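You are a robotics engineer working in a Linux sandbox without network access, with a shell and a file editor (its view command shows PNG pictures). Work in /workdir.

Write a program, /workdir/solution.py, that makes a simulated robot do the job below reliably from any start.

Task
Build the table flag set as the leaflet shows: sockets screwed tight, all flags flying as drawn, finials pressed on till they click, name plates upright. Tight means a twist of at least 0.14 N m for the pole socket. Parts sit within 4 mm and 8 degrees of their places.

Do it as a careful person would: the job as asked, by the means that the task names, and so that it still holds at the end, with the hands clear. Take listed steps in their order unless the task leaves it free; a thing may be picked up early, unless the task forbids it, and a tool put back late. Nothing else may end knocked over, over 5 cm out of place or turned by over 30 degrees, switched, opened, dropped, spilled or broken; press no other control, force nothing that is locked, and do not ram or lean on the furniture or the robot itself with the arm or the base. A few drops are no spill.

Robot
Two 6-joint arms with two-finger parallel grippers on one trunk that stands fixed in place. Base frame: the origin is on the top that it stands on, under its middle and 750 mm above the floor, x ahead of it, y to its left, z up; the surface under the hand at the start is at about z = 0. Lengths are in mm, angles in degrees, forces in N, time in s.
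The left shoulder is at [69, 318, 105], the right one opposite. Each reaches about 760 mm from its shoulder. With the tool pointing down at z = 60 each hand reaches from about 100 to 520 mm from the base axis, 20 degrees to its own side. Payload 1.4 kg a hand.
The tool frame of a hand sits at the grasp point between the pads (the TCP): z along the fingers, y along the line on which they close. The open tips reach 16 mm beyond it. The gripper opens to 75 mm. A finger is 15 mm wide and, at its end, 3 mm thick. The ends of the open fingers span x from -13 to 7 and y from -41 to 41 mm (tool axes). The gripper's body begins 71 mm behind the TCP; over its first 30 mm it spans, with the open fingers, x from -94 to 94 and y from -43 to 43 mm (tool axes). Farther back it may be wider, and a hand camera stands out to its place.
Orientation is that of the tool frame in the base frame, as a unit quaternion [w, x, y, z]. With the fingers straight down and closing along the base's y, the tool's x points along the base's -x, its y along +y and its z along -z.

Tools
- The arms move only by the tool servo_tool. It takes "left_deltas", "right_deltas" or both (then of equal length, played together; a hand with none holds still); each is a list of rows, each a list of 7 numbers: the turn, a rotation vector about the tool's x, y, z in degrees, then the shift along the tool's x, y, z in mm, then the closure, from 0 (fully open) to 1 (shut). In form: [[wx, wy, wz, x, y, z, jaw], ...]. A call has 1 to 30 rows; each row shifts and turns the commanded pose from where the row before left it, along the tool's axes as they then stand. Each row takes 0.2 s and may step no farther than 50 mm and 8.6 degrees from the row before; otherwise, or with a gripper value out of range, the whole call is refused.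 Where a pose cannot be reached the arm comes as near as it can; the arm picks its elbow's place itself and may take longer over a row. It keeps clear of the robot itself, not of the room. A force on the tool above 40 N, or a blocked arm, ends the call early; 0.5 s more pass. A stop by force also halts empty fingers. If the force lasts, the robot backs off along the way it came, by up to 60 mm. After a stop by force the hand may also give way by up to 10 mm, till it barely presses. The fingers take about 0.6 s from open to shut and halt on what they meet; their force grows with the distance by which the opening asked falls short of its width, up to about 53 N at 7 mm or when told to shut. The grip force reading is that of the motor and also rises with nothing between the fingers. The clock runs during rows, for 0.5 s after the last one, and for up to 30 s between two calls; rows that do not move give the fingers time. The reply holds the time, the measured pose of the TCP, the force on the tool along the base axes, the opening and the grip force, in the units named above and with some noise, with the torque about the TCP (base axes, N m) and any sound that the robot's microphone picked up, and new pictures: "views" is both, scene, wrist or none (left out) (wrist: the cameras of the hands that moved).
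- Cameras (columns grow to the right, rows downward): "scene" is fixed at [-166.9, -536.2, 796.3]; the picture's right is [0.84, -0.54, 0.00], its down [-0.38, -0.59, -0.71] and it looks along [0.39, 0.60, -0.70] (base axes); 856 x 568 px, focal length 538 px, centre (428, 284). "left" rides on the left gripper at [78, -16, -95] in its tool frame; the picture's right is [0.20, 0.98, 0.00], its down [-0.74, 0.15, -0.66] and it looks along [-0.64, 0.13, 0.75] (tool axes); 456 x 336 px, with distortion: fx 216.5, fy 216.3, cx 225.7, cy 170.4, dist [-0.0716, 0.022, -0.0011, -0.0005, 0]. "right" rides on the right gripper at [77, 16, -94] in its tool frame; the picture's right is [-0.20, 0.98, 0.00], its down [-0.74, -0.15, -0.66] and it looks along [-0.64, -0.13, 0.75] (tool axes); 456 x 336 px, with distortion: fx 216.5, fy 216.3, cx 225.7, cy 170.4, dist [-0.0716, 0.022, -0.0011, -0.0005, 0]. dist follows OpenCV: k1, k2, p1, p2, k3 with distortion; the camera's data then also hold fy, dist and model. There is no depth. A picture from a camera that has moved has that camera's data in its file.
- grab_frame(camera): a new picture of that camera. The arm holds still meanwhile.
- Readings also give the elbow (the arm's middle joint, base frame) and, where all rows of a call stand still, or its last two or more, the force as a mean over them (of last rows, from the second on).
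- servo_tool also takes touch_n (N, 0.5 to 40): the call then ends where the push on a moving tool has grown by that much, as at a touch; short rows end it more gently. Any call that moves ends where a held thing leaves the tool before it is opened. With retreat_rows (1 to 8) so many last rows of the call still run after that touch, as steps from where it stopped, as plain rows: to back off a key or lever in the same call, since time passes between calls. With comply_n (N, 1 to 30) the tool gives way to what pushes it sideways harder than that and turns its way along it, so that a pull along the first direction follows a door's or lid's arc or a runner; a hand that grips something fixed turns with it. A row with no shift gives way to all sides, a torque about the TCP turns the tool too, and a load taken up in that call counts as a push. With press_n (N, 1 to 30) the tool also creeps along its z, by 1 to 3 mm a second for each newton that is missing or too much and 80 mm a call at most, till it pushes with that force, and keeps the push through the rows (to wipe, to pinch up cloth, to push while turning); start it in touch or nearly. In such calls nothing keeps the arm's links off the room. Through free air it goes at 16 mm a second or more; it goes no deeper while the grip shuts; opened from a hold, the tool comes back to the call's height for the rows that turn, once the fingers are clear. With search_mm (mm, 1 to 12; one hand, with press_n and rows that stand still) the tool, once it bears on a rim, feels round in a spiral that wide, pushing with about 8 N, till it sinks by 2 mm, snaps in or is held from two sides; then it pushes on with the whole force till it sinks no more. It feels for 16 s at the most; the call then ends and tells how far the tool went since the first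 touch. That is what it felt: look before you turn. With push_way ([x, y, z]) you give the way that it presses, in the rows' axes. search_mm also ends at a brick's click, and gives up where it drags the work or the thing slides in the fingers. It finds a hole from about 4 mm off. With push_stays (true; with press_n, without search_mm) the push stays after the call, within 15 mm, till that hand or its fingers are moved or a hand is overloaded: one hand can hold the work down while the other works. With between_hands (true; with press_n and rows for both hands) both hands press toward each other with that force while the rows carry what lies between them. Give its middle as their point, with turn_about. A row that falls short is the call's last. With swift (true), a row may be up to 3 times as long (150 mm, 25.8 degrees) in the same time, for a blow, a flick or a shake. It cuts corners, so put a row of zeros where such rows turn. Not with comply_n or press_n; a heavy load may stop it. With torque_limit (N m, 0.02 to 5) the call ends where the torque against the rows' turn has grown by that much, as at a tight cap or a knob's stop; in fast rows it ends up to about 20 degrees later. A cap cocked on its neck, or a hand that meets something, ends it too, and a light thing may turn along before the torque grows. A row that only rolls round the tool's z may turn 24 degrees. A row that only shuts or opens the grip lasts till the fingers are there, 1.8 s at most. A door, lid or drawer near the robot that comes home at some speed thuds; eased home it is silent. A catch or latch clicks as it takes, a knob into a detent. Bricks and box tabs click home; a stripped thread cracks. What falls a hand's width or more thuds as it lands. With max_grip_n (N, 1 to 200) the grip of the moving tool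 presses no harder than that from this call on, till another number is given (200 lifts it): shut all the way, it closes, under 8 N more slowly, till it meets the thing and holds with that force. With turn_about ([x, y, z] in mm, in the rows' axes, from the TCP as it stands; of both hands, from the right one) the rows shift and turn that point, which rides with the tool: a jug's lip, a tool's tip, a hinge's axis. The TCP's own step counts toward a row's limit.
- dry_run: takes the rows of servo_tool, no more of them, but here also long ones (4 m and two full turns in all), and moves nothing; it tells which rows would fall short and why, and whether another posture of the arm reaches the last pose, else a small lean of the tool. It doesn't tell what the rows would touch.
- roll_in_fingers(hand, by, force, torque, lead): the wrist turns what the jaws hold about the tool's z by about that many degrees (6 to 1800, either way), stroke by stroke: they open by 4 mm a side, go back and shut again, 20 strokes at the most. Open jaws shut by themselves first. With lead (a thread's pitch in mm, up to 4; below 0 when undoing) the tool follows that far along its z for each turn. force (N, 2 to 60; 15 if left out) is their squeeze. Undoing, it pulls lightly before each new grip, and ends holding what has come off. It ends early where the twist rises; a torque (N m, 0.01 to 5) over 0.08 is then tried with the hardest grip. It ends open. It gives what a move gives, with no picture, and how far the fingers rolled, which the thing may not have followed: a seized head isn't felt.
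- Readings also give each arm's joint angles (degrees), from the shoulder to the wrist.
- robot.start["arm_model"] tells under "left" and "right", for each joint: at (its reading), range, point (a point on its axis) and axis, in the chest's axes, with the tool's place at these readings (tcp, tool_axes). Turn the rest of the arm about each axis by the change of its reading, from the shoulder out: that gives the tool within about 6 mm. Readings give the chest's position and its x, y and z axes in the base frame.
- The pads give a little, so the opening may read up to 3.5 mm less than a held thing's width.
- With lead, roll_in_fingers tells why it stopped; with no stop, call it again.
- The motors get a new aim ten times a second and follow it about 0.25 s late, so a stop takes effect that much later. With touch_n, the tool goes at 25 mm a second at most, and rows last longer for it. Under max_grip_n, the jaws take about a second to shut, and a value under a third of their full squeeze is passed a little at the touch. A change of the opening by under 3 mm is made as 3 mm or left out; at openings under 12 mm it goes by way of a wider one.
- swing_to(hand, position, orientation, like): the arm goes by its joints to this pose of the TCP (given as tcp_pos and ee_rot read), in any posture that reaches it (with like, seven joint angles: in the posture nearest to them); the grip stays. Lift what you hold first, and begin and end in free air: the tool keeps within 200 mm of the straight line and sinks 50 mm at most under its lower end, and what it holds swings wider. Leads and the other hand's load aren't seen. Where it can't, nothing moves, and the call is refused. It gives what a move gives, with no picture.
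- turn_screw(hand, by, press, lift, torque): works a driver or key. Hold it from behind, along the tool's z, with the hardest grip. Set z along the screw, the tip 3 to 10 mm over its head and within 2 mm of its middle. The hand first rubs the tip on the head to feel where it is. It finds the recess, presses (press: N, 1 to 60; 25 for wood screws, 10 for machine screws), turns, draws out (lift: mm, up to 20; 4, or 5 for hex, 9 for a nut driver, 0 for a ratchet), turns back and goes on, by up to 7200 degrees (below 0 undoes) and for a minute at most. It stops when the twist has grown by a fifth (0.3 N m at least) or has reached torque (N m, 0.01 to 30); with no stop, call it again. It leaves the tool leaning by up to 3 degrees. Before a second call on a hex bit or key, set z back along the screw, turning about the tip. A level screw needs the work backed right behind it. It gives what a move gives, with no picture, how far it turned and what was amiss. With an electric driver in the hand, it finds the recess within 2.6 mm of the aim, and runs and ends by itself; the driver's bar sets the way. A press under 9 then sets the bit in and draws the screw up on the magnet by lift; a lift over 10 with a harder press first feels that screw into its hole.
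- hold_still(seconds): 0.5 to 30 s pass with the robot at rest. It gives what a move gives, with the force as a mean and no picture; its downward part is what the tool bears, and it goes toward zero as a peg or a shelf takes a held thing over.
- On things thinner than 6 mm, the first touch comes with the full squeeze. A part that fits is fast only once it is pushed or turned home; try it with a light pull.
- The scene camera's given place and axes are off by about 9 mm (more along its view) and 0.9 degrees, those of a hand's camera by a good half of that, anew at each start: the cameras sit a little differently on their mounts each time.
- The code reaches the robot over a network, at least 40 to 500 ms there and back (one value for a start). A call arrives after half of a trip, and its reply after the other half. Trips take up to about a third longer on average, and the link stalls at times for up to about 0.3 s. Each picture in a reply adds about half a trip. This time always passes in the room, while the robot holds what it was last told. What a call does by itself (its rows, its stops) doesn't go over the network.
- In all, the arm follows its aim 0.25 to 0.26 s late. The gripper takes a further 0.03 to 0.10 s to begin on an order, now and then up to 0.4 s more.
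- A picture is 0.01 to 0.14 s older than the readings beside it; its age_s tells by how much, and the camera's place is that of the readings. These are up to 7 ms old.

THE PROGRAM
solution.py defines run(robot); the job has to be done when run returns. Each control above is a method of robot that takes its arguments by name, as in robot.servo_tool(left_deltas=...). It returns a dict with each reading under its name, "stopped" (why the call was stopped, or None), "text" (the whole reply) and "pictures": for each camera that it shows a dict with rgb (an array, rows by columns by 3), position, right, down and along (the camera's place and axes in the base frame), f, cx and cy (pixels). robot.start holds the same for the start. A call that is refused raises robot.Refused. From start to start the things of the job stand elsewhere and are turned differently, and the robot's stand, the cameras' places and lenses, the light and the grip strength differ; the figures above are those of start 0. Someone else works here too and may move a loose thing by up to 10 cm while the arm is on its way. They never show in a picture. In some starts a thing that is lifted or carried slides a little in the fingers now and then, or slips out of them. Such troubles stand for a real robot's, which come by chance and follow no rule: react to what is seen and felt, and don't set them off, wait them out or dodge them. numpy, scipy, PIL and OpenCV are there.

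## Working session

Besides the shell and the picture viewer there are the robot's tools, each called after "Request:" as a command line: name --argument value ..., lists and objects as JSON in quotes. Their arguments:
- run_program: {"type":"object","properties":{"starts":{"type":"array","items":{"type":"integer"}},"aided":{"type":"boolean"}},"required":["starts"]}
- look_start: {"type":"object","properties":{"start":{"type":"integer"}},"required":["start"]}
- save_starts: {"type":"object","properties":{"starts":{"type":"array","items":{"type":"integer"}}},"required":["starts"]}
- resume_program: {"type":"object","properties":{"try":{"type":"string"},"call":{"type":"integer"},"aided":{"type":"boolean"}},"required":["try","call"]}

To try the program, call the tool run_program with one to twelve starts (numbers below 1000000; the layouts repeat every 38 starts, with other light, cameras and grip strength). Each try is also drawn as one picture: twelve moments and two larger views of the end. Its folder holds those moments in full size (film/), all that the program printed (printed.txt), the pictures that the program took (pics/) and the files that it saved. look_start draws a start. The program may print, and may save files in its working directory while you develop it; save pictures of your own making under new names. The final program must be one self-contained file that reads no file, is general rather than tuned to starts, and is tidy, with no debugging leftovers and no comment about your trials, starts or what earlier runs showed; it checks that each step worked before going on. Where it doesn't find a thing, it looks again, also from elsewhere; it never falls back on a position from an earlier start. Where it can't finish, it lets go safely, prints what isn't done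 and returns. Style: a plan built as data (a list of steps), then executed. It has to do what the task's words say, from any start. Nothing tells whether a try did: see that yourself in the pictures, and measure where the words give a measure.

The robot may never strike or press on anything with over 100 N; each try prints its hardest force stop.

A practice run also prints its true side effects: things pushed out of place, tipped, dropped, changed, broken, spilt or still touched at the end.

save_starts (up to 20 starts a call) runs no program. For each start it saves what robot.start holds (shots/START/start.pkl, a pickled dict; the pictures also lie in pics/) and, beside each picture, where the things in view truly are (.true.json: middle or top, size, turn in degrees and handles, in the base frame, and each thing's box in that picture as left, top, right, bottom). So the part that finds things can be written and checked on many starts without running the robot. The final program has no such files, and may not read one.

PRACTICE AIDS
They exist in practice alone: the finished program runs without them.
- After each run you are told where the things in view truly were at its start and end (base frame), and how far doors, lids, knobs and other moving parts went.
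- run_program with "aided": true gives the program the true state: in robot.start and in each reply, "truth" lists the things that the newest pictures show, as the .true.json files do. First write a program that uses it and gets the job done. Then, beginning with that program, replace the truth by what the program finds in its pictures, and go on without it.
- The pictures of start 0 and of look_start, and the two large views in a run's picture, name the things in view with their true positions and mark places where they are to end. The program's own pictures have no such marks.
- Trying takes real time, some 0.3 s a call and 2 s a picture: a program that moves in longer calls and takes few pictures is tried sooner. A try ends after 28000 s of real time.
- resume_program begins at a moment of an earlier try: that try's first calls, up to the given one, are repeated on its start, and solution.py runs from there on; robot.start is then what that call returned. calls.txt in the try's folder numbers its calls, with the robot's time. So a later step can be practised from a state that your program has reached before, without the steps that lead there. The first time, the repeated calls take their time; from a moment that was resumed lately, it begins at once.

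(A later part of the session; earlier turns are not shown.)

```bash
cd /workdir && cat src/f_arm.py src/m_fitting.py
```

```text
# ---------------------------------------------------------------- the arms

STIFFNESS = np.radians([80, 80, 80, 10, 10, 10])  # N m per degree
SHAKE = np.outer((1.5, -1.1, 0.7, -0.3, 0), (0.35, 0.65, -0.45, -0.5, -0.55, 0.45))
ROW_MM, ROW_DEGREES = 48.0, 8.3
SHORTFALL = re.compile(r"\(row (\d+): .*?short by ([\d.]+) mm")


def friction(q):
    """Degrees that each joint trails its aim."""
    return np.array([0.25, 0.27, 0.1, 0.48, 0.48, 0.43]) + (0, 0.09, 0.13, 0.02, 0.03, 0) * np.abs(weight_torques(q)) / STIFFNESS


def eased(count):
    """Shares of a way, from its first step to its end, that begin and end gently."""
    steps = np.minimum(1, np.minimum(np.arange(count) + 0.8, np.arange(count)[::-1] * 0.8 + 0.3) / 2.2)
    return np.cumsum(steps) / steps.sum()


class Arm:
    """One arm. It is told true poses; it turns them into what the motors must read, and leads their friction."""

    def __init__(self, robot, name):
        self.robot, self.name, self.side = robot, name, SIDES[name]
        self.stated_root = shift(60, 300 * self.side)
        self.build = Build(self.side, np.eye(4))
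        self.gains = np.ones(3)
        self.held, self.grips, self.grasp, self.taken = None, None, None, None
        self.riders = {}  # things that are stuck to the held one, with their poses in its frame
        self.opening = OPENING
        self.way, self.bias = np.zeros(6), np.zeros(6)
        self.stale = np.inf  # rows since the commanded pose was set afresh; endless once it is no longer known
        self.shunned, self.heard = [], ""  # postures that the robot wouldn't take; sounds
        self.take_readings(robot.start)
        self.aim, self.arrived = self.read, self.tool

    def take_readings(self, reply):
        self.reply = reply
        angles, mirror = reply[f"{self.name}_joint angles"], -self.side
        read = np.array([mirror * angles[0], angles[1], angles[3], angles[4], mirror * (angles[5] - 90), mirror * angles[6]])
        frames = links(self.stated_root, read)
        rates = np.radians(1000 * np.array([joint_torques(frames, frames[6, :3, 3], way) for way in np.eye(3)]))
        miss = reply[f"{self.name}_tcp_pos"] - frames[6, :3, 3]
        self.read = read + rates.T @ np.linalg.solve(rates @ rates.T + 12 * np.eye(3), miss)
        self.heard += reply.get("heard") or ""
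        for thing, at in self.load().items():
            thing.pose = self.tool @ at
        self.width, self.squeeze = reply[f"{self.name}_gripper_width"], reply[f"{self.name}_grasp_force"]
        self.force = np.array(reply[f"{self.name}_wrist_force"])

    @property
    def joints(self):
        return self.build.true_joints(self.read, self.way)

    @property
    def tool(self):
        return self.frames(self.joints)[6]

    def frames(self, q):
        return links(self.build.root, q, self.build.tool)

    def solve(self, tool):
        return solve_joints(self.build.root, tool, self.build.tool)

    def leeway(self, q):
        """Degrees left to the nearest joint limit; far below 0 where there is no posture."""
        read = q - self.build.zero
        return np.nan_to_num(np.minimum(read - JOINT_LOW, JOINT_HIGH - read).min(-1), nan=-99)

    def steps(self, aims):
        """The tool's steps from each of these joint aims to the next, as shift and turn."""
        tools = links(self.stated_root, np.clip(aims, JOINT_LOW + 0.3, JOINT_HIGH - 0.3))[:, 6]
        return untwist(inverse(tools[:-1]) @ tools[1:])

    def rows(self, steps):
        jaw = float(np.clip(1 - self.opening / OPENING, 0, 1))
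        return {f"{self.name}_deltas": [[*map(float, step[3:]), *map(float, step[:3]), jaw] for step in steps]}

    def first_short(self, aims):
        """The number of the first of these aims that the robot says it would fall short of, or None."""
        asked = np.unique(np.linspace(0, len(aims) - 1, 30).round().astype(int))
        short = SHORTFALL.search(self.robot.dry_run(**self.rows(self.steps([self.aim, *aims[asked]])))["text"])
        return asked[int(short[1]) - 1] if short else None

    def drive(self, aims, **options):
        """Sends the joints through these aims, and tells why they were stopped, if they were."""
        steps = []
        for aim in np.clip(aims, JOINT_LOW + 0.3, JOINT_HIGH - 0.3):
            splits = (self.steps(np.linspace(self.aim, aim, count)) for count in itertools.count(2))
            steps += list(next(split for split in splits if length(split[:, :3]).max() < ROW_MM and length(split[:, 3:]).max() < ROW_DEGREES))
            self.aim = aim
        for first in range(0, len(steps), 30):
            self.take_readings(self.robot.servo_tool(**self.rows(steps[first:first + 30]), **options))
            short = SHORTFALL.search(self.reply["text"])
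            stop = self.reply["stopped"] or short and float(short[2]) >= 3 and "the pose is out of its reach"
            self.stale += np.inf if stop or short else len(steps[first:first + 30])
            if stop:
                self.aim = self.read
                self.shunned += [self.joints] * bool(short)
                return stop
        return None

    def servo(self, aims, **options):
        stop = self.drive(aims, **options)
        if stop:
            raise Trouble(f"the {self.name} arm was stopped: {stop}")

    def renew_aim(self, after=0):
        """Sets the commanded pose afresh if it has drifted for so many rows, or is not known. Only for use in free air."""
        if self.stale < after:
            return
        aim = np.clip(self.read, JOINT_LOW + 1, JOINT_HIGH - 1)
        tool, mirror = links(self.stated_root, aim)[6], -self.side
        like = [mirror * aim[0], aim[1], 0, aim[2], aim[3], mirror * aim[4] + 90, mirror * aim[5]]
        reply = self.robot.swing_to(hand=self.name, position=tool[:3, 3].tolist(), like=[float(a) for a in like],
                                    orientation=np.roll(Rotation.from_matrix(tool[:3, :3]).as_quat(), 1).tolist())
        self.aim, self.stale, self.bias = aim, 0, np.zeros(6)
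        self.take_readings(reply)

    def aims_for(self, path):
        """Aims that take the joints through true angles in spite of their friction, and the way that each then went last."""
        last, way, aims = self.joints, self.way, []
        lead = np.clip(self.aim - self.read, -friction(last) - 0.4, friction(last) + 0.4)
        for q, usual in zip(path, friction(path)):
            most = np.maximum(usual, np.abs(lead) - 0.03 * np.abs(q - last))
            lead = np.clip(lead + 2 * (q - last), np.where(lead < 0, -most, -usual), np.where(lead > 0, most, usual))
            way, last = np.clip(way + (q - last) / 0.15, -1, 1), q
            aims.append(self.build.read_joints(q, way) + lead)
        return np.array(aims), way

    def follow(self, path, **options):
        """Moves through true joint angles, a row for each."""
        aims, self.way = self.aims_for(np.array(path))
        self.servo(aims, **options)

    def travel(self, stops):
        """Moves in straight lines of the joints through the given postures, and tells whether it got there.

        Of a way that the robot wouldn't follow, no more is tried than the very beginning; an arm that is held up goes back."""
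        path, last = [], self.joints
        for stop in stops:
            tools = self.frames(np.linspace(last, stop, 8))[:, 6]
            steps = untwist(inverse(tools[:-1]) @ tools[1:])
            rows = max(7 * length(steps[:, :3]).max() / 44, 7 * length(steps[:, 3:]).max() / 7.6, np.abs(stop - last).max() / 7)
            path += list(last + (stop - last) * eased(int(rows) + 4)[:, None])
            last = stop
        aims, way = self.aims_for(np.array(path))
        short = self.first_short(aims)
        if short is not None:
            if short < 3:
                self.drive(aims[:5])
            else:
                self.shunned.append(path[short])
            return False
        self.way = way
        self.servo(aims)
        self.bias, self.arrived = np.zeros(6), self.tool
        if np.abs(self.aim - self.read).max() < 3:
            return True
        print("    held up", self.name, self.aim - self.read, self.force, self.stale)
        if self.stale < np.inf:
            self.shunned.append(self.joints)
            self.servo(aims[::-1])
        if np.abs(self.aim - self.read).max() >= 3:
            self.aim, self.stale = self.read, np.inf
        return False

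    def postures(self, tools):
        path = self.solve(tools)
        if self.leeway(path).min() < -1.5:
            raise Trouble(f"the {self.name} arm can't reach that far")
        return path

    def glide(self, goal, step=10.0, **options):
        """Moves the tool in a straight line, by at most step mm a row."""
        way = offset(goal, self.tool)
        count = int(max(length(way[:3]), 2.5 * length(way[3:])) / step + 2.5)
        self.follow(self.postures(nudge(self.tool, way * eased(count)[:, None])), **options)

    def settle(self, posture):
        """Shakes the joints loose from their friction round a posture."""
        self.servo(self.build.read_joints(posture, 0) + SHAKE)
        self.way = np.zeros(6)

    def line_up(self, goal, way, within, tries=3, point=(0, 0, 0)):
        """Comes up to a pose along a way, after shaking the joints loose, till a point of the tool is near enough to its line.

        Tells how near that is."""
        path = self.postures(pose(position=np.outer(np.linspace(-9, 0, 5), way)) @ goal)
        going = np.clip((path[-1] - path[0]) / 0.7, -1, 1)
        wanted = self.build.read_joints(path, going)
        for gain in (0.7, 0.5, 0.4, 0.4)[:tries]:
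            self.servo(np.concatenate([wanted[0] + SHAKE, wanted[1:] + friction(path[-1]) * going]) + self.bias)
            self.way, self.bias = going, np.clip(self.bias + gain * (wanted[-1] - self.read), -2, 2)
            miss = carry(self.tool, [point])[0] - carry(goal, [point])[0]
            miss = length(miss - 0.6 * (miss @ way) * way)
            if miss < within:
                break
        print("      line up", gain, miss, self.bias, self.stale)
        return miss

    def push_offset(self, q, force, way=-UP):
        """What to add to the joint aims for the fingertips to push with a force, straight down or another way."""
        frames = self.frames(q)
        return joint_torques(frames, carry(frames[..., 6, :, :], [(0, 0, 9)])[..., 0, :], force * way) / STIFFNESS

    def set_opening(self, opening, **options):
        self.opening = opening
        self.servo([self.aim] * 2, **options)

    def look(self):
        """A new picture from this hand, at rest."""
        self.servo([self.aim], views="wrist")
        pictures = self.reply.get("pictures") or {}
        if self.name not in pictures:
            pictures = self.robot.grab_frame(camera=self.name)["pictures"]
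        view = View(pictures[self.name])
        view.side, view.read, view.way, view.width = self.side, self.read, self.way, self.width
        return self.place_view(view)

    def place_view(self, view):
        tool = self.frames(self.build.true_joints(view.read, view.way))[6]
        view.place(tool, tool @ self.build.camera, self.gains)
        return view

    def body(self, q):
        """The balls of the arm's links, without the gripper."""
        frames = self.frames(q)
        return np.concatenate([moved_balls(frames[..., k, :, :], balls) for k, balls in enumerate(LINK_BALLS)], -2)

    def load(self):
        """The things that the hand carries, with their poses in tool axes."""
        things = {self.held: np.eye(4), **self.riders} if self.held else {}
        return {thing: inverse(self.grasp) @ at for thing, at in things.items()}

    def hand(self, width, skip=()):
        """The balls of the gripper and of what it carries, in tool axes."""
        load = [moved_balls(at, thing.kind.balls) for thing, at in self.load().items() if thing not in skip]
        return np.concatenate([gripper_balls(self.side, width), *load])


# ---------------------------------------------------------------- bringing a part into its seat

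HOVER = 3.0


def seat(cell, place, height):
    return cell.base.pose @ shift(*place, height)


def sight_base(cell, views, point):
    """Sets the base, with all that is on it, to where the views show it near a point."""
    seen = sight_stand(cell, cell.base, views, point)
    if seen.support < 0.45:
        cell.lost.add(cell.base)
        raise Trouble("the base has moved")
    if seen.support > 0:
        move_along(cell, cell.base, seen.pose)


def by_base(cell, view, point):
    """The view, moved so that it shows the base where that is taken to be."""
    seen = sight_stand(cell, cell.base, [view], point)
    return view.moved(cell.base.pose @ inverse(seen.pose), 0.4) if seen.support > 0.45 else view


def check_seat(cell, kind, k, view=None):
    """Makes sure from two sides that a part is in its seat. One that is found elsewhere counts as loose again."""
    part = cell.mounted[kind, k]
    in_base = inverse(cell.base.pose) @ part.pose

    def misplaced(seen):
        rises = carry(seen, kind.corners)[:, Z] - carry(cell.base.pose @ in_base, kind.corners)[:, Z]
        print("    in seat?", kind.name, rises.max(), (inverse(cell.base.pose @ in_base) @ seen)[:3, 3])
        return np.abs(rises).max() > 4.5 or length((inverse(cell.base.pose @ in_base) @ seen)[:2, 3]) > 5

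    if view:
        sight_base(cell, [view], part.pose[:3, 3])
        point = part.pose[:3, 3] + 35 * UP
        views = [view, by_base(cell, cell.look_at(point, 180, skip=[part], square_to=point - view.camera[:3, 3], elevation=40), part.pose[:3, 3])]
        seen = fit_thing(kind, part.pose, views, cell.others(part), (1.5, 1.5, 2, 3, 3, 3), (5, 3, 2))
        print(f"    seat support {seen.support:.2f}")
        if seen.support > 0.65 and not misplaced(seen.pose):
            return
    views, found = locate(cell, part), part.pose
    if length(found[:3, 3] - (cell.base.pose @ in_base)[:3, 3]) < 30:
        sight_base(cell, views, found[:3, 3])
    part.pose = found if misplaced(found) else cell.base.pose @ in_base
    if misplaced(found):
        del cell.mounted[kind, k]
        raise Trouble(f"the {kind.name} is not in its seat")


def sight_top(top, views, part):
    """Sets the top of a pole to where the views show it under a held part; tells whether they fix its place."""
    start = best_shift(top.kind.drawn, top.pose, [view.without([part]) for view in views], 12)
    fit = fit_outline(top.kind.drawn, start, views, (2, 2, 2, 1, 1, 0.1), part.pieces(), (3, 2, 2))
    print(f"    top seen {fit.support:.2f} n {fit.count}", fit.pose[:3, 3] - top.pose[:3, 3], fit.spread[:3], "from foot", fit.pose[:3, 3] - part.pose[:3, 3])
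    if fit.support > 0.5:
        top.pose, top.support = pose(top.pose[:3, :3], fit.pose[:3, 3]), fit.support
    return fit.support > 0.5 and fit.spread[:2].max() < 0.7


def likeliest_spot(misses, capture, sight_line):
    """Where a hole most likely is, from its supposed place, after the part has met its rim at these spots.

    The flatter the camera's line of sight, the less it tells about the distance."""
    steps = np.arange(-8, 8.1, 0.25)
    spots, along = np.dstack(np.meshgrid(steps, steps)), unit(sight_line[:2])
    stretch = np.clip(1.3 * length(sight_line[:2]) / abs(sight_line[Z]), 1, 2.5)
    belief = (1 + (length(spots - (spots @ along)[..., None] * along * (1 - 1 / stretch)) / 2) ** 2) ** -2.5
    for miss in misses:
        belief *= 1 - 0.92 * np.exp(-length((spots - miss) / capture) ** 4)
    return spots.reshape(-1, 2)[cv2.GaussianBlur(belief, (0, 0), sigmaX=2 * capture[0], sigmaY=2 * capture[1]).argmax()]


class Insertion:
    """Feels the held part into a hole or onto a pin of the target, whose rim lies that high above the move's goal.

    capture is how far off the part may be along the target's x and y, and probe how far below the rim it is sent."""

    def __init__(self, cell, move, target, rim, capture, probe):
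        self.cell, self.arm, self.part, self.target, self.capture, self.probe = cell, move.arm, move.arm.held, target, np.array(capture), probe
        self.at_rim, self.aside = inverse(target.pose) @ move.goal @ shift(z=rim), np.zeros(2)

    def tool(self, height):
        return self.target.pose @ shift(*self.aside, height) @ self.at_rim @ self.arm.grasp

    def place(self, T=None):
        """Where the part, or another pose, is from the part's place on the rim."""
        return (inverse(self.target.pose) @ (self.part.pose if T is None else T))[:3, 3] - self.at_rim[:3, 3]

    def line_up(self, height, tries):
        return self.arm.line_up(self.tool(height), -UP, 0.45 * self.capture.min(), tries, inverse(self.arm.grasp)[:3, 3])

    def sight_base(self, views):
        sight_base(self.cell, views, (self.target.pose @ self.at_rim)[:3, 3])

    def arrive(self):
        self.cell.go(self.arm, self.arm.postures(self.tool(HOVER + 14)))
        if self.target is self.cell.base:
            self.sight_base([check_grip(self.arm)])

    def take_sight(self, helped):
        """Looks where the target lies under the part, and gives the line of sight.

        If help is asked for, or the hand's own camera looks too flatly, the other hand looks on from the side."""
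        cell, arm, target, on_base = self.cell, self.arm, self.target, self.target is self.cell.base
        self.line_up(HOVER + 4 * (not on_base), 1)
        views = [check_grip(arm)]
        sight_line = self.place(views[0].camera)
        for _ in range(2):
            views += side_views(cell, arm, views) if helped or not on_base or unit(sight_line)[Z] < 0.5 else []
            if len(views) > 1:
                fit_grasp(arm, views)
                arm.taken = arm.grasp
            if on_base:
                self.sight_base(views)
            if on_base or sight_top(target, views, self.part):
                break
        if not on_base and not target.support > 0.5:
            cell.lost.add(min(cell.all(POLE), key=lambda pole: pole.distance(target.pose[None, :3, 3])))
            raise Trouble("the top of the pole is not to be seen")
        return UP if len(views) > 1 else sight_line

    def peck(self):
        """Lowers the part, shaking it a little if it stands on the rim, and tells whether it went in."""
        arm, probe, above = self.arm, self.probe, self.place()
        arm.glide(shift(z=-above[Z] - probe) @ arm.tool, 3)
        if self.place()[Z] > -0.55 * probe:
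            arm.servo(arm.aim + SHAKE)
        if -0.15 * probe > self.place()[Z] > -0.55 * probe:
            push(arm, 4)
        print("    peck", self.aside, "above", above, "reached", self.place(), arm.force)
        return self.place()[Z] < -0.55 * probe and length(self.place()[:2] / (self.capture + 6)) < 1

    def run(self):
        arm = self.arm
        self.part.failed += (self.tool(0),)
        self.arrive()
        felt = -np.inf  # how high the part has stood on the rim
        for series in range(4):
            self.aside, misses = np.zeros(2), []
            arm.renew_aim(120)
            sight_line = self.take_sight(series > 0)
            if self.target is not self.cell.base:
                self.target.pose = shift(z=np.clip(felt - 0.5 - (self.target.pose @ self.at_rim)[Z, 3], 0, 4)) @ self.target.pose
            for _ in range(2 + series if self.target is self.cell.base else 1 + series // 2):
                self.aside = likeliest_spot(misses, self.capture, sight_line)
                if self.line_up(HOVER, 4) > 3:
                    arm.stale = np.inf
                else:
                    misses.append(self.place()[:2])
                    if self.peck():
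                        return
                    felt = self.part.pose[Z, 3]
                arm.glide(shift(z=HOVER + 9 - self.place()[Z]) @ arm.tool, 5)
                if arm.stale == np.inf:
                    break
        raise Trouble(f"the {self.part.kind.name} doesn't find its seat")


def push(arm, force, at=None, way=-UP, **options):
    """Bears down or another way with a force, where the tool is or at another pose, shaking the joints so that all of it comes through."""
    posture = arm.joints if at is None else arm.postures(at)
    aim = (arm.read if at is None else arm.build.read_joints(posture, 0)) + arm.push_offset(posture, force, way)
    aims = np.concatenate([np.linspace(arm.aim, aim, int(np.abs(aim - arm.aim).max() / 2) + 4)[1:], aim + 0.6 * SHAKE])
    if force and arm.first_short(aims) is not None or arm.drive(aims, **options):
        arm.shunned.append(posture)
        raise Trouble(f"the {arm.name} arm can't bear down in that posture")


def lower(arm, rest, rim, drop, **options):
    """Slides the held part from a rim that high straight down to the height of a pose, or so near it that it may drop the rest."""
    top, height = arm.tool, rest[2, 3]
    for _ in range(8):
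        left = arm.held.pose[2, 3] - height
        goal = shift(z=arm.tool[2, 3] - top[2, 3] - min(left + 2, 22)) @ top
        arm.glide(goal, 4, **options)
        if arm.tool[2, 3] - goal[2, 3] > 5 and arm.held.pose[2, 3] - height < rim - 14:
            arm.servo(arm.aim + SHAKE)
        print("    lower", arm.held.pose[2, 3] - height, offset(arm.tool, top), arm.force, arm.reply[arm.name + "_grasp_force"], arm.width)
        if length(offset(arm.tool, top)[:2]) > 3.9:
            raise Trouble(f"the {arm.held.kind.name} goes down beside its seat")
        if left < 20 or arm.tool[2, 3] - goal[2, 3] > 8:
            break
    if arm.held.pose[2, 3] - height > drop:
        raise Trouble(f"the {arm.held.kind.name} sticks on its way down")
```

```bash
cd /workdir && cat src/i_cell.py; grep -n "GUARDED" -B3 -A6 src/b_shapes.py
```

```text
# ---------------------------------------------------------------- the work cell

# Joint angles of the left arm; the right arm takes them mirrored.
PARKED = (30, -25, 85, 70, 0, 0)
SURVEY = ((42, -41, 109, 82, 9, 39), (63, -22, 107, 71, -5, 91), (2, -12, 104, 81, -37, 80), (-57, -21, 107, 74, -23, 103),
          (-35, 22, 62, 62, 15, 35), (-35, -25, 105, 75, 0, -15), (-66, 34, 34, 76, -41, -102), (-50, 1, 121, -13, -29, -101),
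          (-62, -3, 92, 60, -6, -100), (-56, -33, 105, 79, -2, -93), (0, -35, 105, 80, 0, 0), (5, 5, 80, 66, -8, -30),
          (9, -11, 102, 80, 34, -104), (70, -16, 111, 72, 46, -97))
MAST = obstacle("mast", [Solid([(x + dx, y, z) for x, z in ((0, 0), (0, 80), (-330, 620)) for dx in (-45, 45) for y in (-45, 45)])])
FEET = [obstacle("arm foot", [box((-40, 40), (-102, 102), (0, 20))], shift(60, 300 * side)) for side in SIDES.values()]
UNSEEN = obstacle("room not yet seen", [box((215, 600), (130, 900), (0, 185)), box((140, 600), (-900, 900), (0, 120)),
                                     Solid([(x, y, z) for y in (-500, 600) for x, z in ((455, 0), (540, 330), (800, 0), (800, 330))])])


def mirrored(posture, side):
    return np.array(posture, float) * (side, 1, 1, 1, side, side)


class Cell:
    """Both arms and what is known to stand around them."""

    def __init__(self, robot):
        self.robot = robot
        self.arms = [Arm(robot, name) for name in SIDES]
        self.things = [MAST, *FEET, UNSEEN]
        self.busy, self.views, self.bare = None, [], None
        self.zones = []  # room that the arms keep out of for the time being
        self.mounted = {}  # the parts that are on the base, by their kind and place
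        self.lost, self.troubles = set(), 0  # the things that seem to have moved; the troubles of the step at hand
        self.rng = np.random.default_rng(1)

    def other(self, arm):
        return self.arms[1 - self.arms.index(arm)]

    def space(self, arm, hand=None, skip=(), beside=None):
        """The arm's room once the other arm is parked, unless that one is busy where it is, or is taken to be in the posture beside."""
        other = self.other(arm)
        things = [thing for thing in self.things + self.zones if thing not in (*skip, *arm.load(), *other.load())]
        if beside is None:
            beside = other.joints if other is self.busy else mirrored(PARKED, other.side)
        return Space(arm, things, other, beside, arm.hand(max(arm.width, arm.opening)) if hand is None else hand, skip)

    def free_arms(self):
        return [arm for arm in self.arms if arm.held is None]

    def holder(self, thing):
        return next((arm for arm in self.arms if arm.held is thing), None)

    def all(self, *kinds):
        return [thing for thing in self.things if thing.kind in kinds]

    @property
    def base(self):
        return self.all(BASE)[0]

    def loose(self, *kinds):
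        """The parts of these kinds that are not yet on the base."""
        return [thing for thing in self.all(*kinds) if thing not in self.mounted.values()]

    def others(self, *but):
        return [thing for thing in self.things if thing not in but and thing is not UNSEEN]

    def park(self, arm):
        posture = mirrored(PARKED, arm.side)
        if np.abs(arm.joints - posture).max() > 7:
            self.take_route(arm, self.space(arm, beside=self.other(arm).joints), posture)

    def go(self, arm, posture, opening=None):
        """Takes an arm to a posture through free air. The fingers go to the opening on the way; where room is short, they travel narrow."""
        if self.other(arm) is not self.busy:
            self.park(self.other(arm))
        if opening is None or abs(opening - arm.width) < 3:
            return self.take_route(arm, self.space(arm), posture, opening)
        both = self.space(arm, np.concatenate([arm.hand(max(opening, arm.width)), arm.hand(min(opening, arm.width))[:2 * len(FINGER_BALLS)]]))
        if both.clearance([arm.joints, posture]).min() > 10:
            return self.take_route(arm, both, posture, opening)
        if opening < arm.width:
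            arm.set_opening(opening)
        self.take_route(arm, self.space(arm), posture)
        if opening != arm.opening:
            arm.set_opening(opening)

    def take_route(self, arm, space, posture, opening=None):
        """Moves an arm by a free way. One that has lost its aim gets into the open first; where it won't follow, the way is planned anew."""
        for count in range(7):
            start = arm.joints
            if space.clearance(start)[0] > 8:
                arm.renew_aim(200)
            stops = space.route(arm.joints, posture)
            if stops:
                if arm.stale == np.inf:
                    line = np.linspace(arm.joints, stops[0], 30)
                    stops = [line[np.r_[space.clearance(line[:-1]) > 11, True].argmax()]]
                arm.opening = arm.opening if opening is None else opening
                if arm.travel(stops) and np.allclose(stops[-1], posture):
                    return
            elif count or space.clearance(start)[0] > TRAVEL_MARGIN:
                break
            if not stops or count and arm.stale == np.inf and np.abs(arm.joints - start).max() < 4:
                self.slip_away(arm, space)
        raise Trouble(f"the {arm.name} arm finds no free way")

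    def slip_away(self, arm, space):
        """Takes an arm a little way out of a tight corner, in any direction in which the robot will follow."""
        start = arm.joints
        ends = start + 8 * self.rng.normal(size=(300, 6))
        gaps = np.array([space.clearance(start + share * (ends - start)) for share in (0.15, 0.3, 0.5, 0.75, 1)])
        tools = arm.frames(ends)[:, 6]
        room = gaps[-1] + sum(gap_between(moved_balls(tools, balls), space.other) for balls in (GUARDED_HULL, FINGER_HULL)).clip(None, 200) / 4
        free = (gaps.min(0) > min(space.clearance(start)[0] - 1, 8)) & (arm.leeway(ends) > 2)
        for posture in cheap_first(ends, np.where(free, -room, np.inf), 12)[0]:
            if arm.first_short(arm.aims_for(np.linspace(start, posture, 7)[1:])[0]) is None and arm.travel([posture]):
                return

    def rise(self, arm):
        """Takes an arm straight up out of whatever stands round it, before anything has been seen."""
        start = arm.tool
        outward = np.cross(unit((start[:3, 3] - arm.build.root[:3, 3]) * (1, 1, 0)), UP)
        tools = np.array([nudge(start, np.r_[(z - start[2, 3]) * UP, outward * np.interp(z, (start[2, 3], 145, 250), (0, 3, 36))])
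                          for z in np.linspace(start[2, 3], 250, 9)[1:]])
        path = arm.solve(tools)
        arm.opening = OPENING
        arm.follow(path[np.isfinite(path).all(1)])
        arm.renew_aim()

    def calibrate(self):
        """Looks round with both hands, finds how the arms truly stand, and gives the points of the room that were matched."""
        for arm in self.arms:
            self.rise(arm)
        views = []
        for arm in self.arms:
            own = []
            for posture in SURVEY:
                self.go(arm, mirrored(posture, arm.side))
                own.append(arm.look())
            arm.build = Build(arm.side, find_mount(arm.side, own))
            for view in own:
                arm.place_view(view)
            views += own
        builds, points, miss = fit_builds([arm.build for arm in self.arms], views)
        print(f"arms calibrated on {len(points)} points, {miss:.2f} pixels off")
        for arm, build in zip(self.arms, builds):
            arm.build = build
            arm.gains = table_gains([arm.place_view(view) for view in views if view.side == arm.side])
        self.views = views
        self.change_frame(np.eye(4))
        return points

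    def change_frame(self, change, things=()):
        for arm in self.arms:
            arm.build.root = change @ arm.build.root
            for view in self.views:
                if view.side == arm.side:
                    arm.place_view(view)
        for thing in things:
            thing.pose = change @ thing.pose

    def sight_lines(self, eyes, point, skip=()):
        """Which of the eyes have a free line of sight to the point."""
        free, pieces = np.ones(len(eyes), bool), [piece for thing in self.others(*skip) for piece in thing.pieces()]
        if self.busy:
            pieces += gripper_pieces(self.busy.tool, self.busy.width)
            balls = np.concatenate([self.busy.body(self.busy.joints),
                                    moved_balls(self.busy.tool, gripper_balls(self.busy.side, 0)[2 * len(FINGER_BALLS):])])
            for share in np.linspace(0.2, 1, 9):
                free &= (length((point + share * (eyes - point))[:, None] - balls[:, :3]) > balls[:, 3] + 12).all(1)
        for solid, T in pieces:
            start = carry(inverse(T), [point])[0]
            if solid.distance(start) > 1:
                free &= solid.entry(start, carry(inverse(T), eyes) - start) > 1
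        return free

    def look_at(self, point, distance, skip=(), apart_from=(), square_to=None, along=None, elevation=55, rate=None):
        """A picture of a point from about that distance: from another side than some views, square to a direction or along a line.

        rate(arm, postures) gives further costs."""
        choices = []
        for arm in [arm for arm in self.arms if arm is not self.busy]:
            count = 6000 if rate or along is not None else 1500
            swing = np.degrees(np.arctan2(*(point - arm.build.root[:3, 3])[1::-1]))
            pitch, tip, roll, out, across, farther = self.rng.uniform((75, -65, -110, -75, -25, 0.85), (205, 65, 110, -35, 25, 1.5), (count, 6)).T
            tools = turn(Z, swing) @ turn(Y, pitch) @ turn(X, tip) @ turn(Z, roll)
            eye = arm.build.camera[:3, 3]
            ways = unit(np.column_stack([out, across * 0.6, np.full(count, 45.0)]) + (45, 0, 0) - eye)
            rays = np.einsum("nij,nj->ni", tools[:, :3, :3], ways)
            eyes = point - rays * distance * farther[:, None]
            tools[:, :3, 3] = eyes - tools[:, :3, :3] @ eye
            postures = arm.solve(tools)
            costs = (np.abs(postures - arm.joints).max(1) / 60 + 3 * np.abs(farther - 1)
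                     + np.abs(np.degrees(np.arcsin(-rays[:, 2])) - elevation) / 25)
            for view in apart_from:
                costs += 4 * ramp(rays @ unit(point - view.camera[:3, 3]), 0.6, 1)
            if square_to is not None:
                costs += 6 * (rays @ unit(square_to)) ** 2
            if along is not None:
                costs += 10 * (1 - np.abs(rays @ along))
            good = np.flatnonzero((arm.leeway(postures) > 3) & self.sight_lines(eyes, point, skip))
            if rate and len(good):
                costs[good] += rate(arm, postures[good])
            good = cheap_first(good, costs[good], 250)[0]
            if len(good):
                good = good[self.space(arm, None if arm.held else arm.hand(OPENING)).clearance(postures[good]) > TRAVEL_MARGIN]
            choices += [(costs[k], arm, postures[k]) for k in good[:2]]
        for _, arm, posture in sorted(choices, key=lambda choice: choice[0]):
            try:
                self.go(arm, posture, None if arm.held else OPENING)
                return arm.look()
            except Trouble as trouble:
                print(trouble)
        raise Unseen("no camera gets to see the place")


def table_gains(views):
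    """The factors that make the table top neutral grey in one camera's pictures."""
    spots = np.column_stack(grid(np.arange(110, 450, 12), np.arange(-600, 600, 12), [0]))
    colours = np.concatenate([sample(view.rgb, pixels[None])[0] for view in views
                              for pixels in [to_pixels(carry(inverse(view.camera), spots))]]).astype(float)
    colours = colours[(colours.min(1) > 70) & (colours[:, 2] > 0.78 * colours[:, 0])]
    return 150 / np.median(colours, 0)
138-                      + [(-83, y, -100, 14) for y in (-25, 0, 25)] + [(-44, 0, z, 32) for z in (-100, -130, -165)]
139-                      + [(x, 0, -122 + (x + 15) / 8, 13) for x in (-5, 15, 35, 55, 70)])
140-# The robot keeps this wider hull of a hand off its own shoulders and feet, and then falls short of the pose asked.
141:GUARDED_HULL = np.array([(-10, 33, 4, 23), (-10, -33, 4, 23), (-10, 37, -61, 31), (-10, -37, -61, 31), (-55, 0, -64, 66)])
142:GUARDED_FEET = np.array([(60, 300 * side + y, 10, 48) for side in (1, -1) for y in (-72, -36, 0, 36, 72)])
143-LINK_BALLS = (np.array([(0, 0, -75, 50), (5, 0, -35, 46), (20, 0, 0, 48)]),
144-              np.array([(0, 0, z, 38) for z in (50, 95, 140, 185, 225)] + [(0, 0, 264, 48)]),
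145-              np.array([(-35, 0, 35, 42)] + [(-60, 0, z, 33) for z in (75, 115, 155, 195)] + [(-60, 0, 245, 38)]),
146-              np.array([(0, 0, 74, 34), (-58, 0, 74, 40), (-45, 0, 35, 30)]))
147-
148-
```

```bash
cd /workdir && grep -ln "GUARDED\|dry_run" *.py | head -30; ls -d runs/*_start3 runs/*_start41 runs/*_start79 runs/*_start117; for r in runs/*_start41 runs/*_start79 runs/*_start3; do echo == $r; tail -n 3 $r/printed.txt | cut -c1-200; done; cat t154.py; cat off.py | head -60
```

```text
D.py
S.py
cl.py
dev.py
e1.py
e2.py
e25.py
e3.py
fake.py
final.py
lc.py
solution.py
solution_049.py
t111.py
t112.py
t113.py
t118.py
t133.py
t140.py
t141.py
t152.py
t154.py
t27.py
t47.py
t48.py
t62.py
t79.py
t80.py
x4.py
runs/010_start3
runs/033_start41
runs/042_start79
runs/049_start117
runs/050_start117
runs/051_start117
== runs/033_start41
.
.
.
== runs/042_start79
0 left; 0 troubles
== runs/010_start3
 [ 0.31  0.5   0.29  0.81  0.61 -0.05]]
[[-0.07 -0.46 -0.55 -0.52 -0.45 -0.01]
 [ 0.35  0.72  0.41  0.51  0.6   0.51]]
from off import *
cell=load('051_start117',320)
s=cell.loose(SOCKET)[0]; s.pose=ready_pose(cell,s); e=socket_errand(cell,s,1)
def parts(space,q):
    self=space; frames, body = self.arm.frames(q), self.arm.body(q)
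    tool, wrist = frames[:, 6], carry(inverse(self.arm.build.root), frames[:, 4, :3, 3])
    hand, guarded = moved_balls(tool, self.hand), moved_balls(tool, GUARDED_HULL)
    rough = np.concatenate([hand[:, 2 * len(FINGER_BALLS)::2], hand[:, 2 * len(FINGER_BALLS) + len(HAND_BALLS)][:, None], moved_balls(tool, FINGER_HULL)], 1)
    return np.column_stack([gap_to_things(np.concatenate([hand, body[:, 4:]], 1), self.things),gap_between(np.concatenate([rough, body[:, 6:]], 1), self.other) - 10,
      gap_between(rough, body[:, :12]) - 4, gap_between(guarded, body[:, 2:3]), gap_between(guarded, GUARDED_FEET),gap_between(guarded, self.other[:3]) - 36,1.5 * (q[:, 2] - 25), length(wrist[:, :2]) - 60])
print('things other ownbody ownshoulder feet othershoulder elbow wrist')
for arm in cell.arms:
  for grips in e.grips:
    tools,hand=s.pose@grips.tools,work_hand(arm,grips.opening)
    alive=np.flatnonzero((np.abs(tools[:,2,Y])<0.55)&(tools[:,2,Z]<0.2)&above_table(tools,hand))
    rc=reach_costs(arm,tools[alive],20); n0=len(alive); alive=alive[np.isfinite(rc)]
    print(arm.name,grips.width,n0,len(alive))
    if len(alive):
        sp=cell.space(arm,hand,[s]); P=parts(sp,arm.solve(tools[alive]))
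        for i in np.argsort(-P.min(1))[:4]: print('   ',P[i],grips.tools[alive[i]][:3,3],'tool z',tools[alive[i]][:3,Z],'x',tools[alive[i]][:3,X],'tcp',tools[alive[i]][:3,3],'read',links(arm.stated_root,arm.build.read_joints(arm.solve(tools[alive[i]]),0))[6,:3,3])
# off.load(run, ck) -> the cell as checkpointed, without a robot
import S,pickle,time
from S import *
np.set_printoptions(precision=1,suppress=True,linewidth=170)
def _named():
    out={}
    for k,v in vars(S).items():
        if isinstance(v,type) and v.__module__=='S' or isinstance(v,(Kind,Thing,Grips)): out[k]=v
        elif isinstance(v,(tuple,list)) and v and isinstance(v[0],(Kind,Thing,Grips)): out.update({f'{k}{i}':x for i,x in enumerate(v)})
    return out
def load(run,ck):
    named=_named(); named['robot']=None
    class U(pickle.Unpickler):
        def persistent_load(s,k): return named[k]
    with open(f'/workdir/runs/{run}/ck_{ck:04d}.pkl','rb') as f:
        pickle.load(f); cell,state=U(f).load()
    cell.busy=None; cell.zones=[]; cell.lost=getattr(cell,'lost',set()); cell.troubles=getattr(cell,'troubles',0)
    for a in cell.arms: a.riders=getattr(a,'riders',{}); a.shunned=getattr(a,'shunned',[]); a.heard=''; a.stale=getattr(a,'stale',0); a.arrived=getattr(a,'arrived',None)
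    return cell
```

```bash
cd /workdir; cat x3.py; cat dev.py
```

```text
_attempt=attempt
STATE=[]; LAST_STAGE=99
class Abort(BaseException): pass
CAP_CLOCK,CAP_TROUBLES=4800,14
def attempt(robot,text,action,*a):
    cell=CELL[0]; steps=STATE[0]; step=next((s for s in steps if s.text==text),None)
    if step:
        if cell.robot.n: checkpoint(cell,0,text,[(s.text,s.troubles,s.done) for s in steps])
        if cell.robot.last['clock']-STATE[1]>CAP_CLOCK or sum(s.troubles for s in steps)-STATE[2]>=CAP_TROUBLES: raise Abort
        print('##',text,step.troubles)
    def f(*a):
        try: action(*a)
        except Trouble: print('TROUBLE at call',cell.robot.n,[l for l in cell.robot.last['text'].split('\n') if l.startswith(('heard','stop'))]); raise
        except Exception: print('TROUBLE CRASH'); traceback.print_exc(file=sys.stdout); raise Trouble('crash')
        finally: sys.stdout.flush()
    return _attempt(robot,text,f,*a)
def run(robot):
    real=sys.stdout; sys.stdout=open('out.txt','w')
    cell,i,state=begin(robot); steps=make_plan()
    for t,n,d in state or ():
        for s in steps:
            if s.text==t: s.troubles,s.done=n,d
    STATE.extend([steps,robot.start['clock'],sum(s.troubles for s in steps)])
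    steps[:]=[s for s in steps if s.stage<=LAST_STAGE]
    try: carry_out(cell,steps); print('##','end'); clear_hands(cell)
    except Abort: print('## aborted')
    left=open_steps(cell,steps); print('the flag set is built' if not left else 'not done')
    finish(cell); sys.stdout.close(); sys.stdout=real
    print(len(left),'left;',sum(s.troubles for s in steps),'troubles')
# development helpers, appended to the program in practice runs only
import pickle,time,sys,os,glob,json,io,traceback
np.set_printoptions(precision=2,suppress=True,linewidth=170)
class Logged:
    def __init__(s,robot): s.r=robot; s.start=robot.start; s.Refused=robot.Refused; s.log=[]; s.n=0; s.last=robot.start; s.truth=robot.start.get('truth')
    def __getattr__(s,name):
        if name.startswith('__'): raise AttributeError(name)
        def f(**k):
            r=getattr(s.r,name)(**k)
            if name!='dry_run': s.n+=1; s.last=r
            if r.get('truth'): s.truth=r['truth']
            s.log.append((name,k,{a:b for a,b in r.items() if a!='pictures'})); return r
        return f
_look=Arm.look
def _logged_look(self):
    v=_look(self); v.call=self.robot.n; v.clock=self.reply['clock']; save_view(v,self); return v
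Arm.look=_logged_look
def save_view(v,arm):
    d={k:getattr(v,k) for k in ('side','read','way','width','camera','tool','gains','call','clock')}; d['png']=cv2.imencode('.png',v.rgb)[1]
    d['things']=[(t.kind.name,t.pose.copy(),t is arm.held) for t in CELL[0].things[3:]] if CELL else []; d['truth']=arm.robot.truth
    os.makedirs('views',exist_ok=True); pickle.dump(d,open(f'views/{v.call:04d}.pkl','wb'))
CELL=[]
def _named():
    out={}
    for k,v in globals().items():
        if isinstance(v,type) and v.__module__==Arm.__module__ or isinstance(v,(Kind,Thing,Grips)): out[k]=v
        elif isinstance(v,(tuple,list)) and v and isinstance(v[0],(Kind,Thing,Grips)): out.update({f'{k}{i}':x for i,x in enumerate(v)})
    return out
def checkpoint(cell,index,label,state=None):
    ids={id(v):k for k,v in _named().items()}; ids[id(cell.robot)]='robot'
    class P(pickle.Pickler):
        def persistent_id(s,o): return ids.get(id(o))
    r=cell.robot.last
    for a in cell.arms: a.reply={k:v for k,v in a.reply.items() if k!='pictures'}
    with open(f'ck_{cell.robot.n:04d}.pkl','wb') as f:
        pickle.dump((r['clock'],list(r['left_joint angles'])+list(r['right_joint angles']),cell.robot.n,index,label),f); P(f).dump((cell,state))
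    print(f'== ck {cell.robot.n} clock {r["clock"]:.0f} cpu {time.process_time():.0f} next {index} {label}')
def restore(robot):
    r=robot.start; me=np.array(list(r['left_joint angles'])+list(r['right_joint angles'])); best=None
    for fn in sorted(glob.glob('/workdir/runs/*/ck_*.pkl')):
        try: c,q,n,i,l=pickle.load(open(fn,'rb'))
        except Exception: continue
        d=abs(c-r['clock'])*.2+np.abs(me-q).max()
        if best is None or d<=best[0]: best=(d,fn)
    named=_named(); named['robot']=robot
    class U(pickle.Unpickler):
        def persistent_load(s,k): return named[k]
    with open(best[1],'rb') as f:
        c,q,n,i,l=pickle.load(f); cell,state=U(f).load()
    robot.n=n; print('resumed',best,i,l)
    for a in cell.arms: a.riders=getattr(a,'riders',{}); a.take_readings(r)
    cell.busy=None
    for t in cell.things: t.pose=twist(untwist(t.pose))
    return cell,i,state
def begin(robot):
    robot=Logged(robot)
    cell,i,state=restore(robot) if robot.start['clock']>5 else (Cell(robot),0,None)
    CELL.append(cell); return cell,i,state
def finish(cell):
    pickle.dump(dict(calls=cell.robot.log),open('log.pkl','wb')); print('end clock',cell.robot.last['clock'],'cpu',round(time.process_time()),'calls',cell.robot.n)
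def truths(cell,*names):
    T=cell.robot.truth or []
    if not isinstance(T,list): T=sum([v if isinstance(v,list) else v['things'] for v in T.values()],[])
    out=[]
    for t in T:
        if any(n in t['name'] for n in names) and 'yaw' in t:
            s=(t['name'],t['centre'],t['yaw'],t['tilt'])
            if s not in out: out.append(s)
    return out
def state_line(arm,tag=''):
    r=arm.reply; n=arm.name
    print(tag,'part',arm.held.pose[:3,3] if arm.held else arm.tool[:3,3],'lag',arm.aim-arm.read,'F',r[n+'_wrist_force'],'T',r[n+'_wrist_torque'],'w',arm.width,[l for l in r['text'].split('\n') if not l.startswith(('left','right','chest','clock'))])
def raw(arm,rows,**k):
    jaw=float(np.clip(1-arm.opening/OPENING,0,1))
    arm.take_readings(arm.robot.servo_tool(**{arm.name+'_deltas':[[*map(float,r),jaw] for r in rows]},**k))
def read_way(arm,way):
    """true direction -> direction in the rows' axes"""
    t=links(arm.stated_root,arm.build.read_joints(arm.solve(np.array([arm.tool,nudge(arm.tool,np.r_[way*2,0,0,0])])),0))[:,6]
    return unit((inverse(t[0])@t[1])[:3,3])
```

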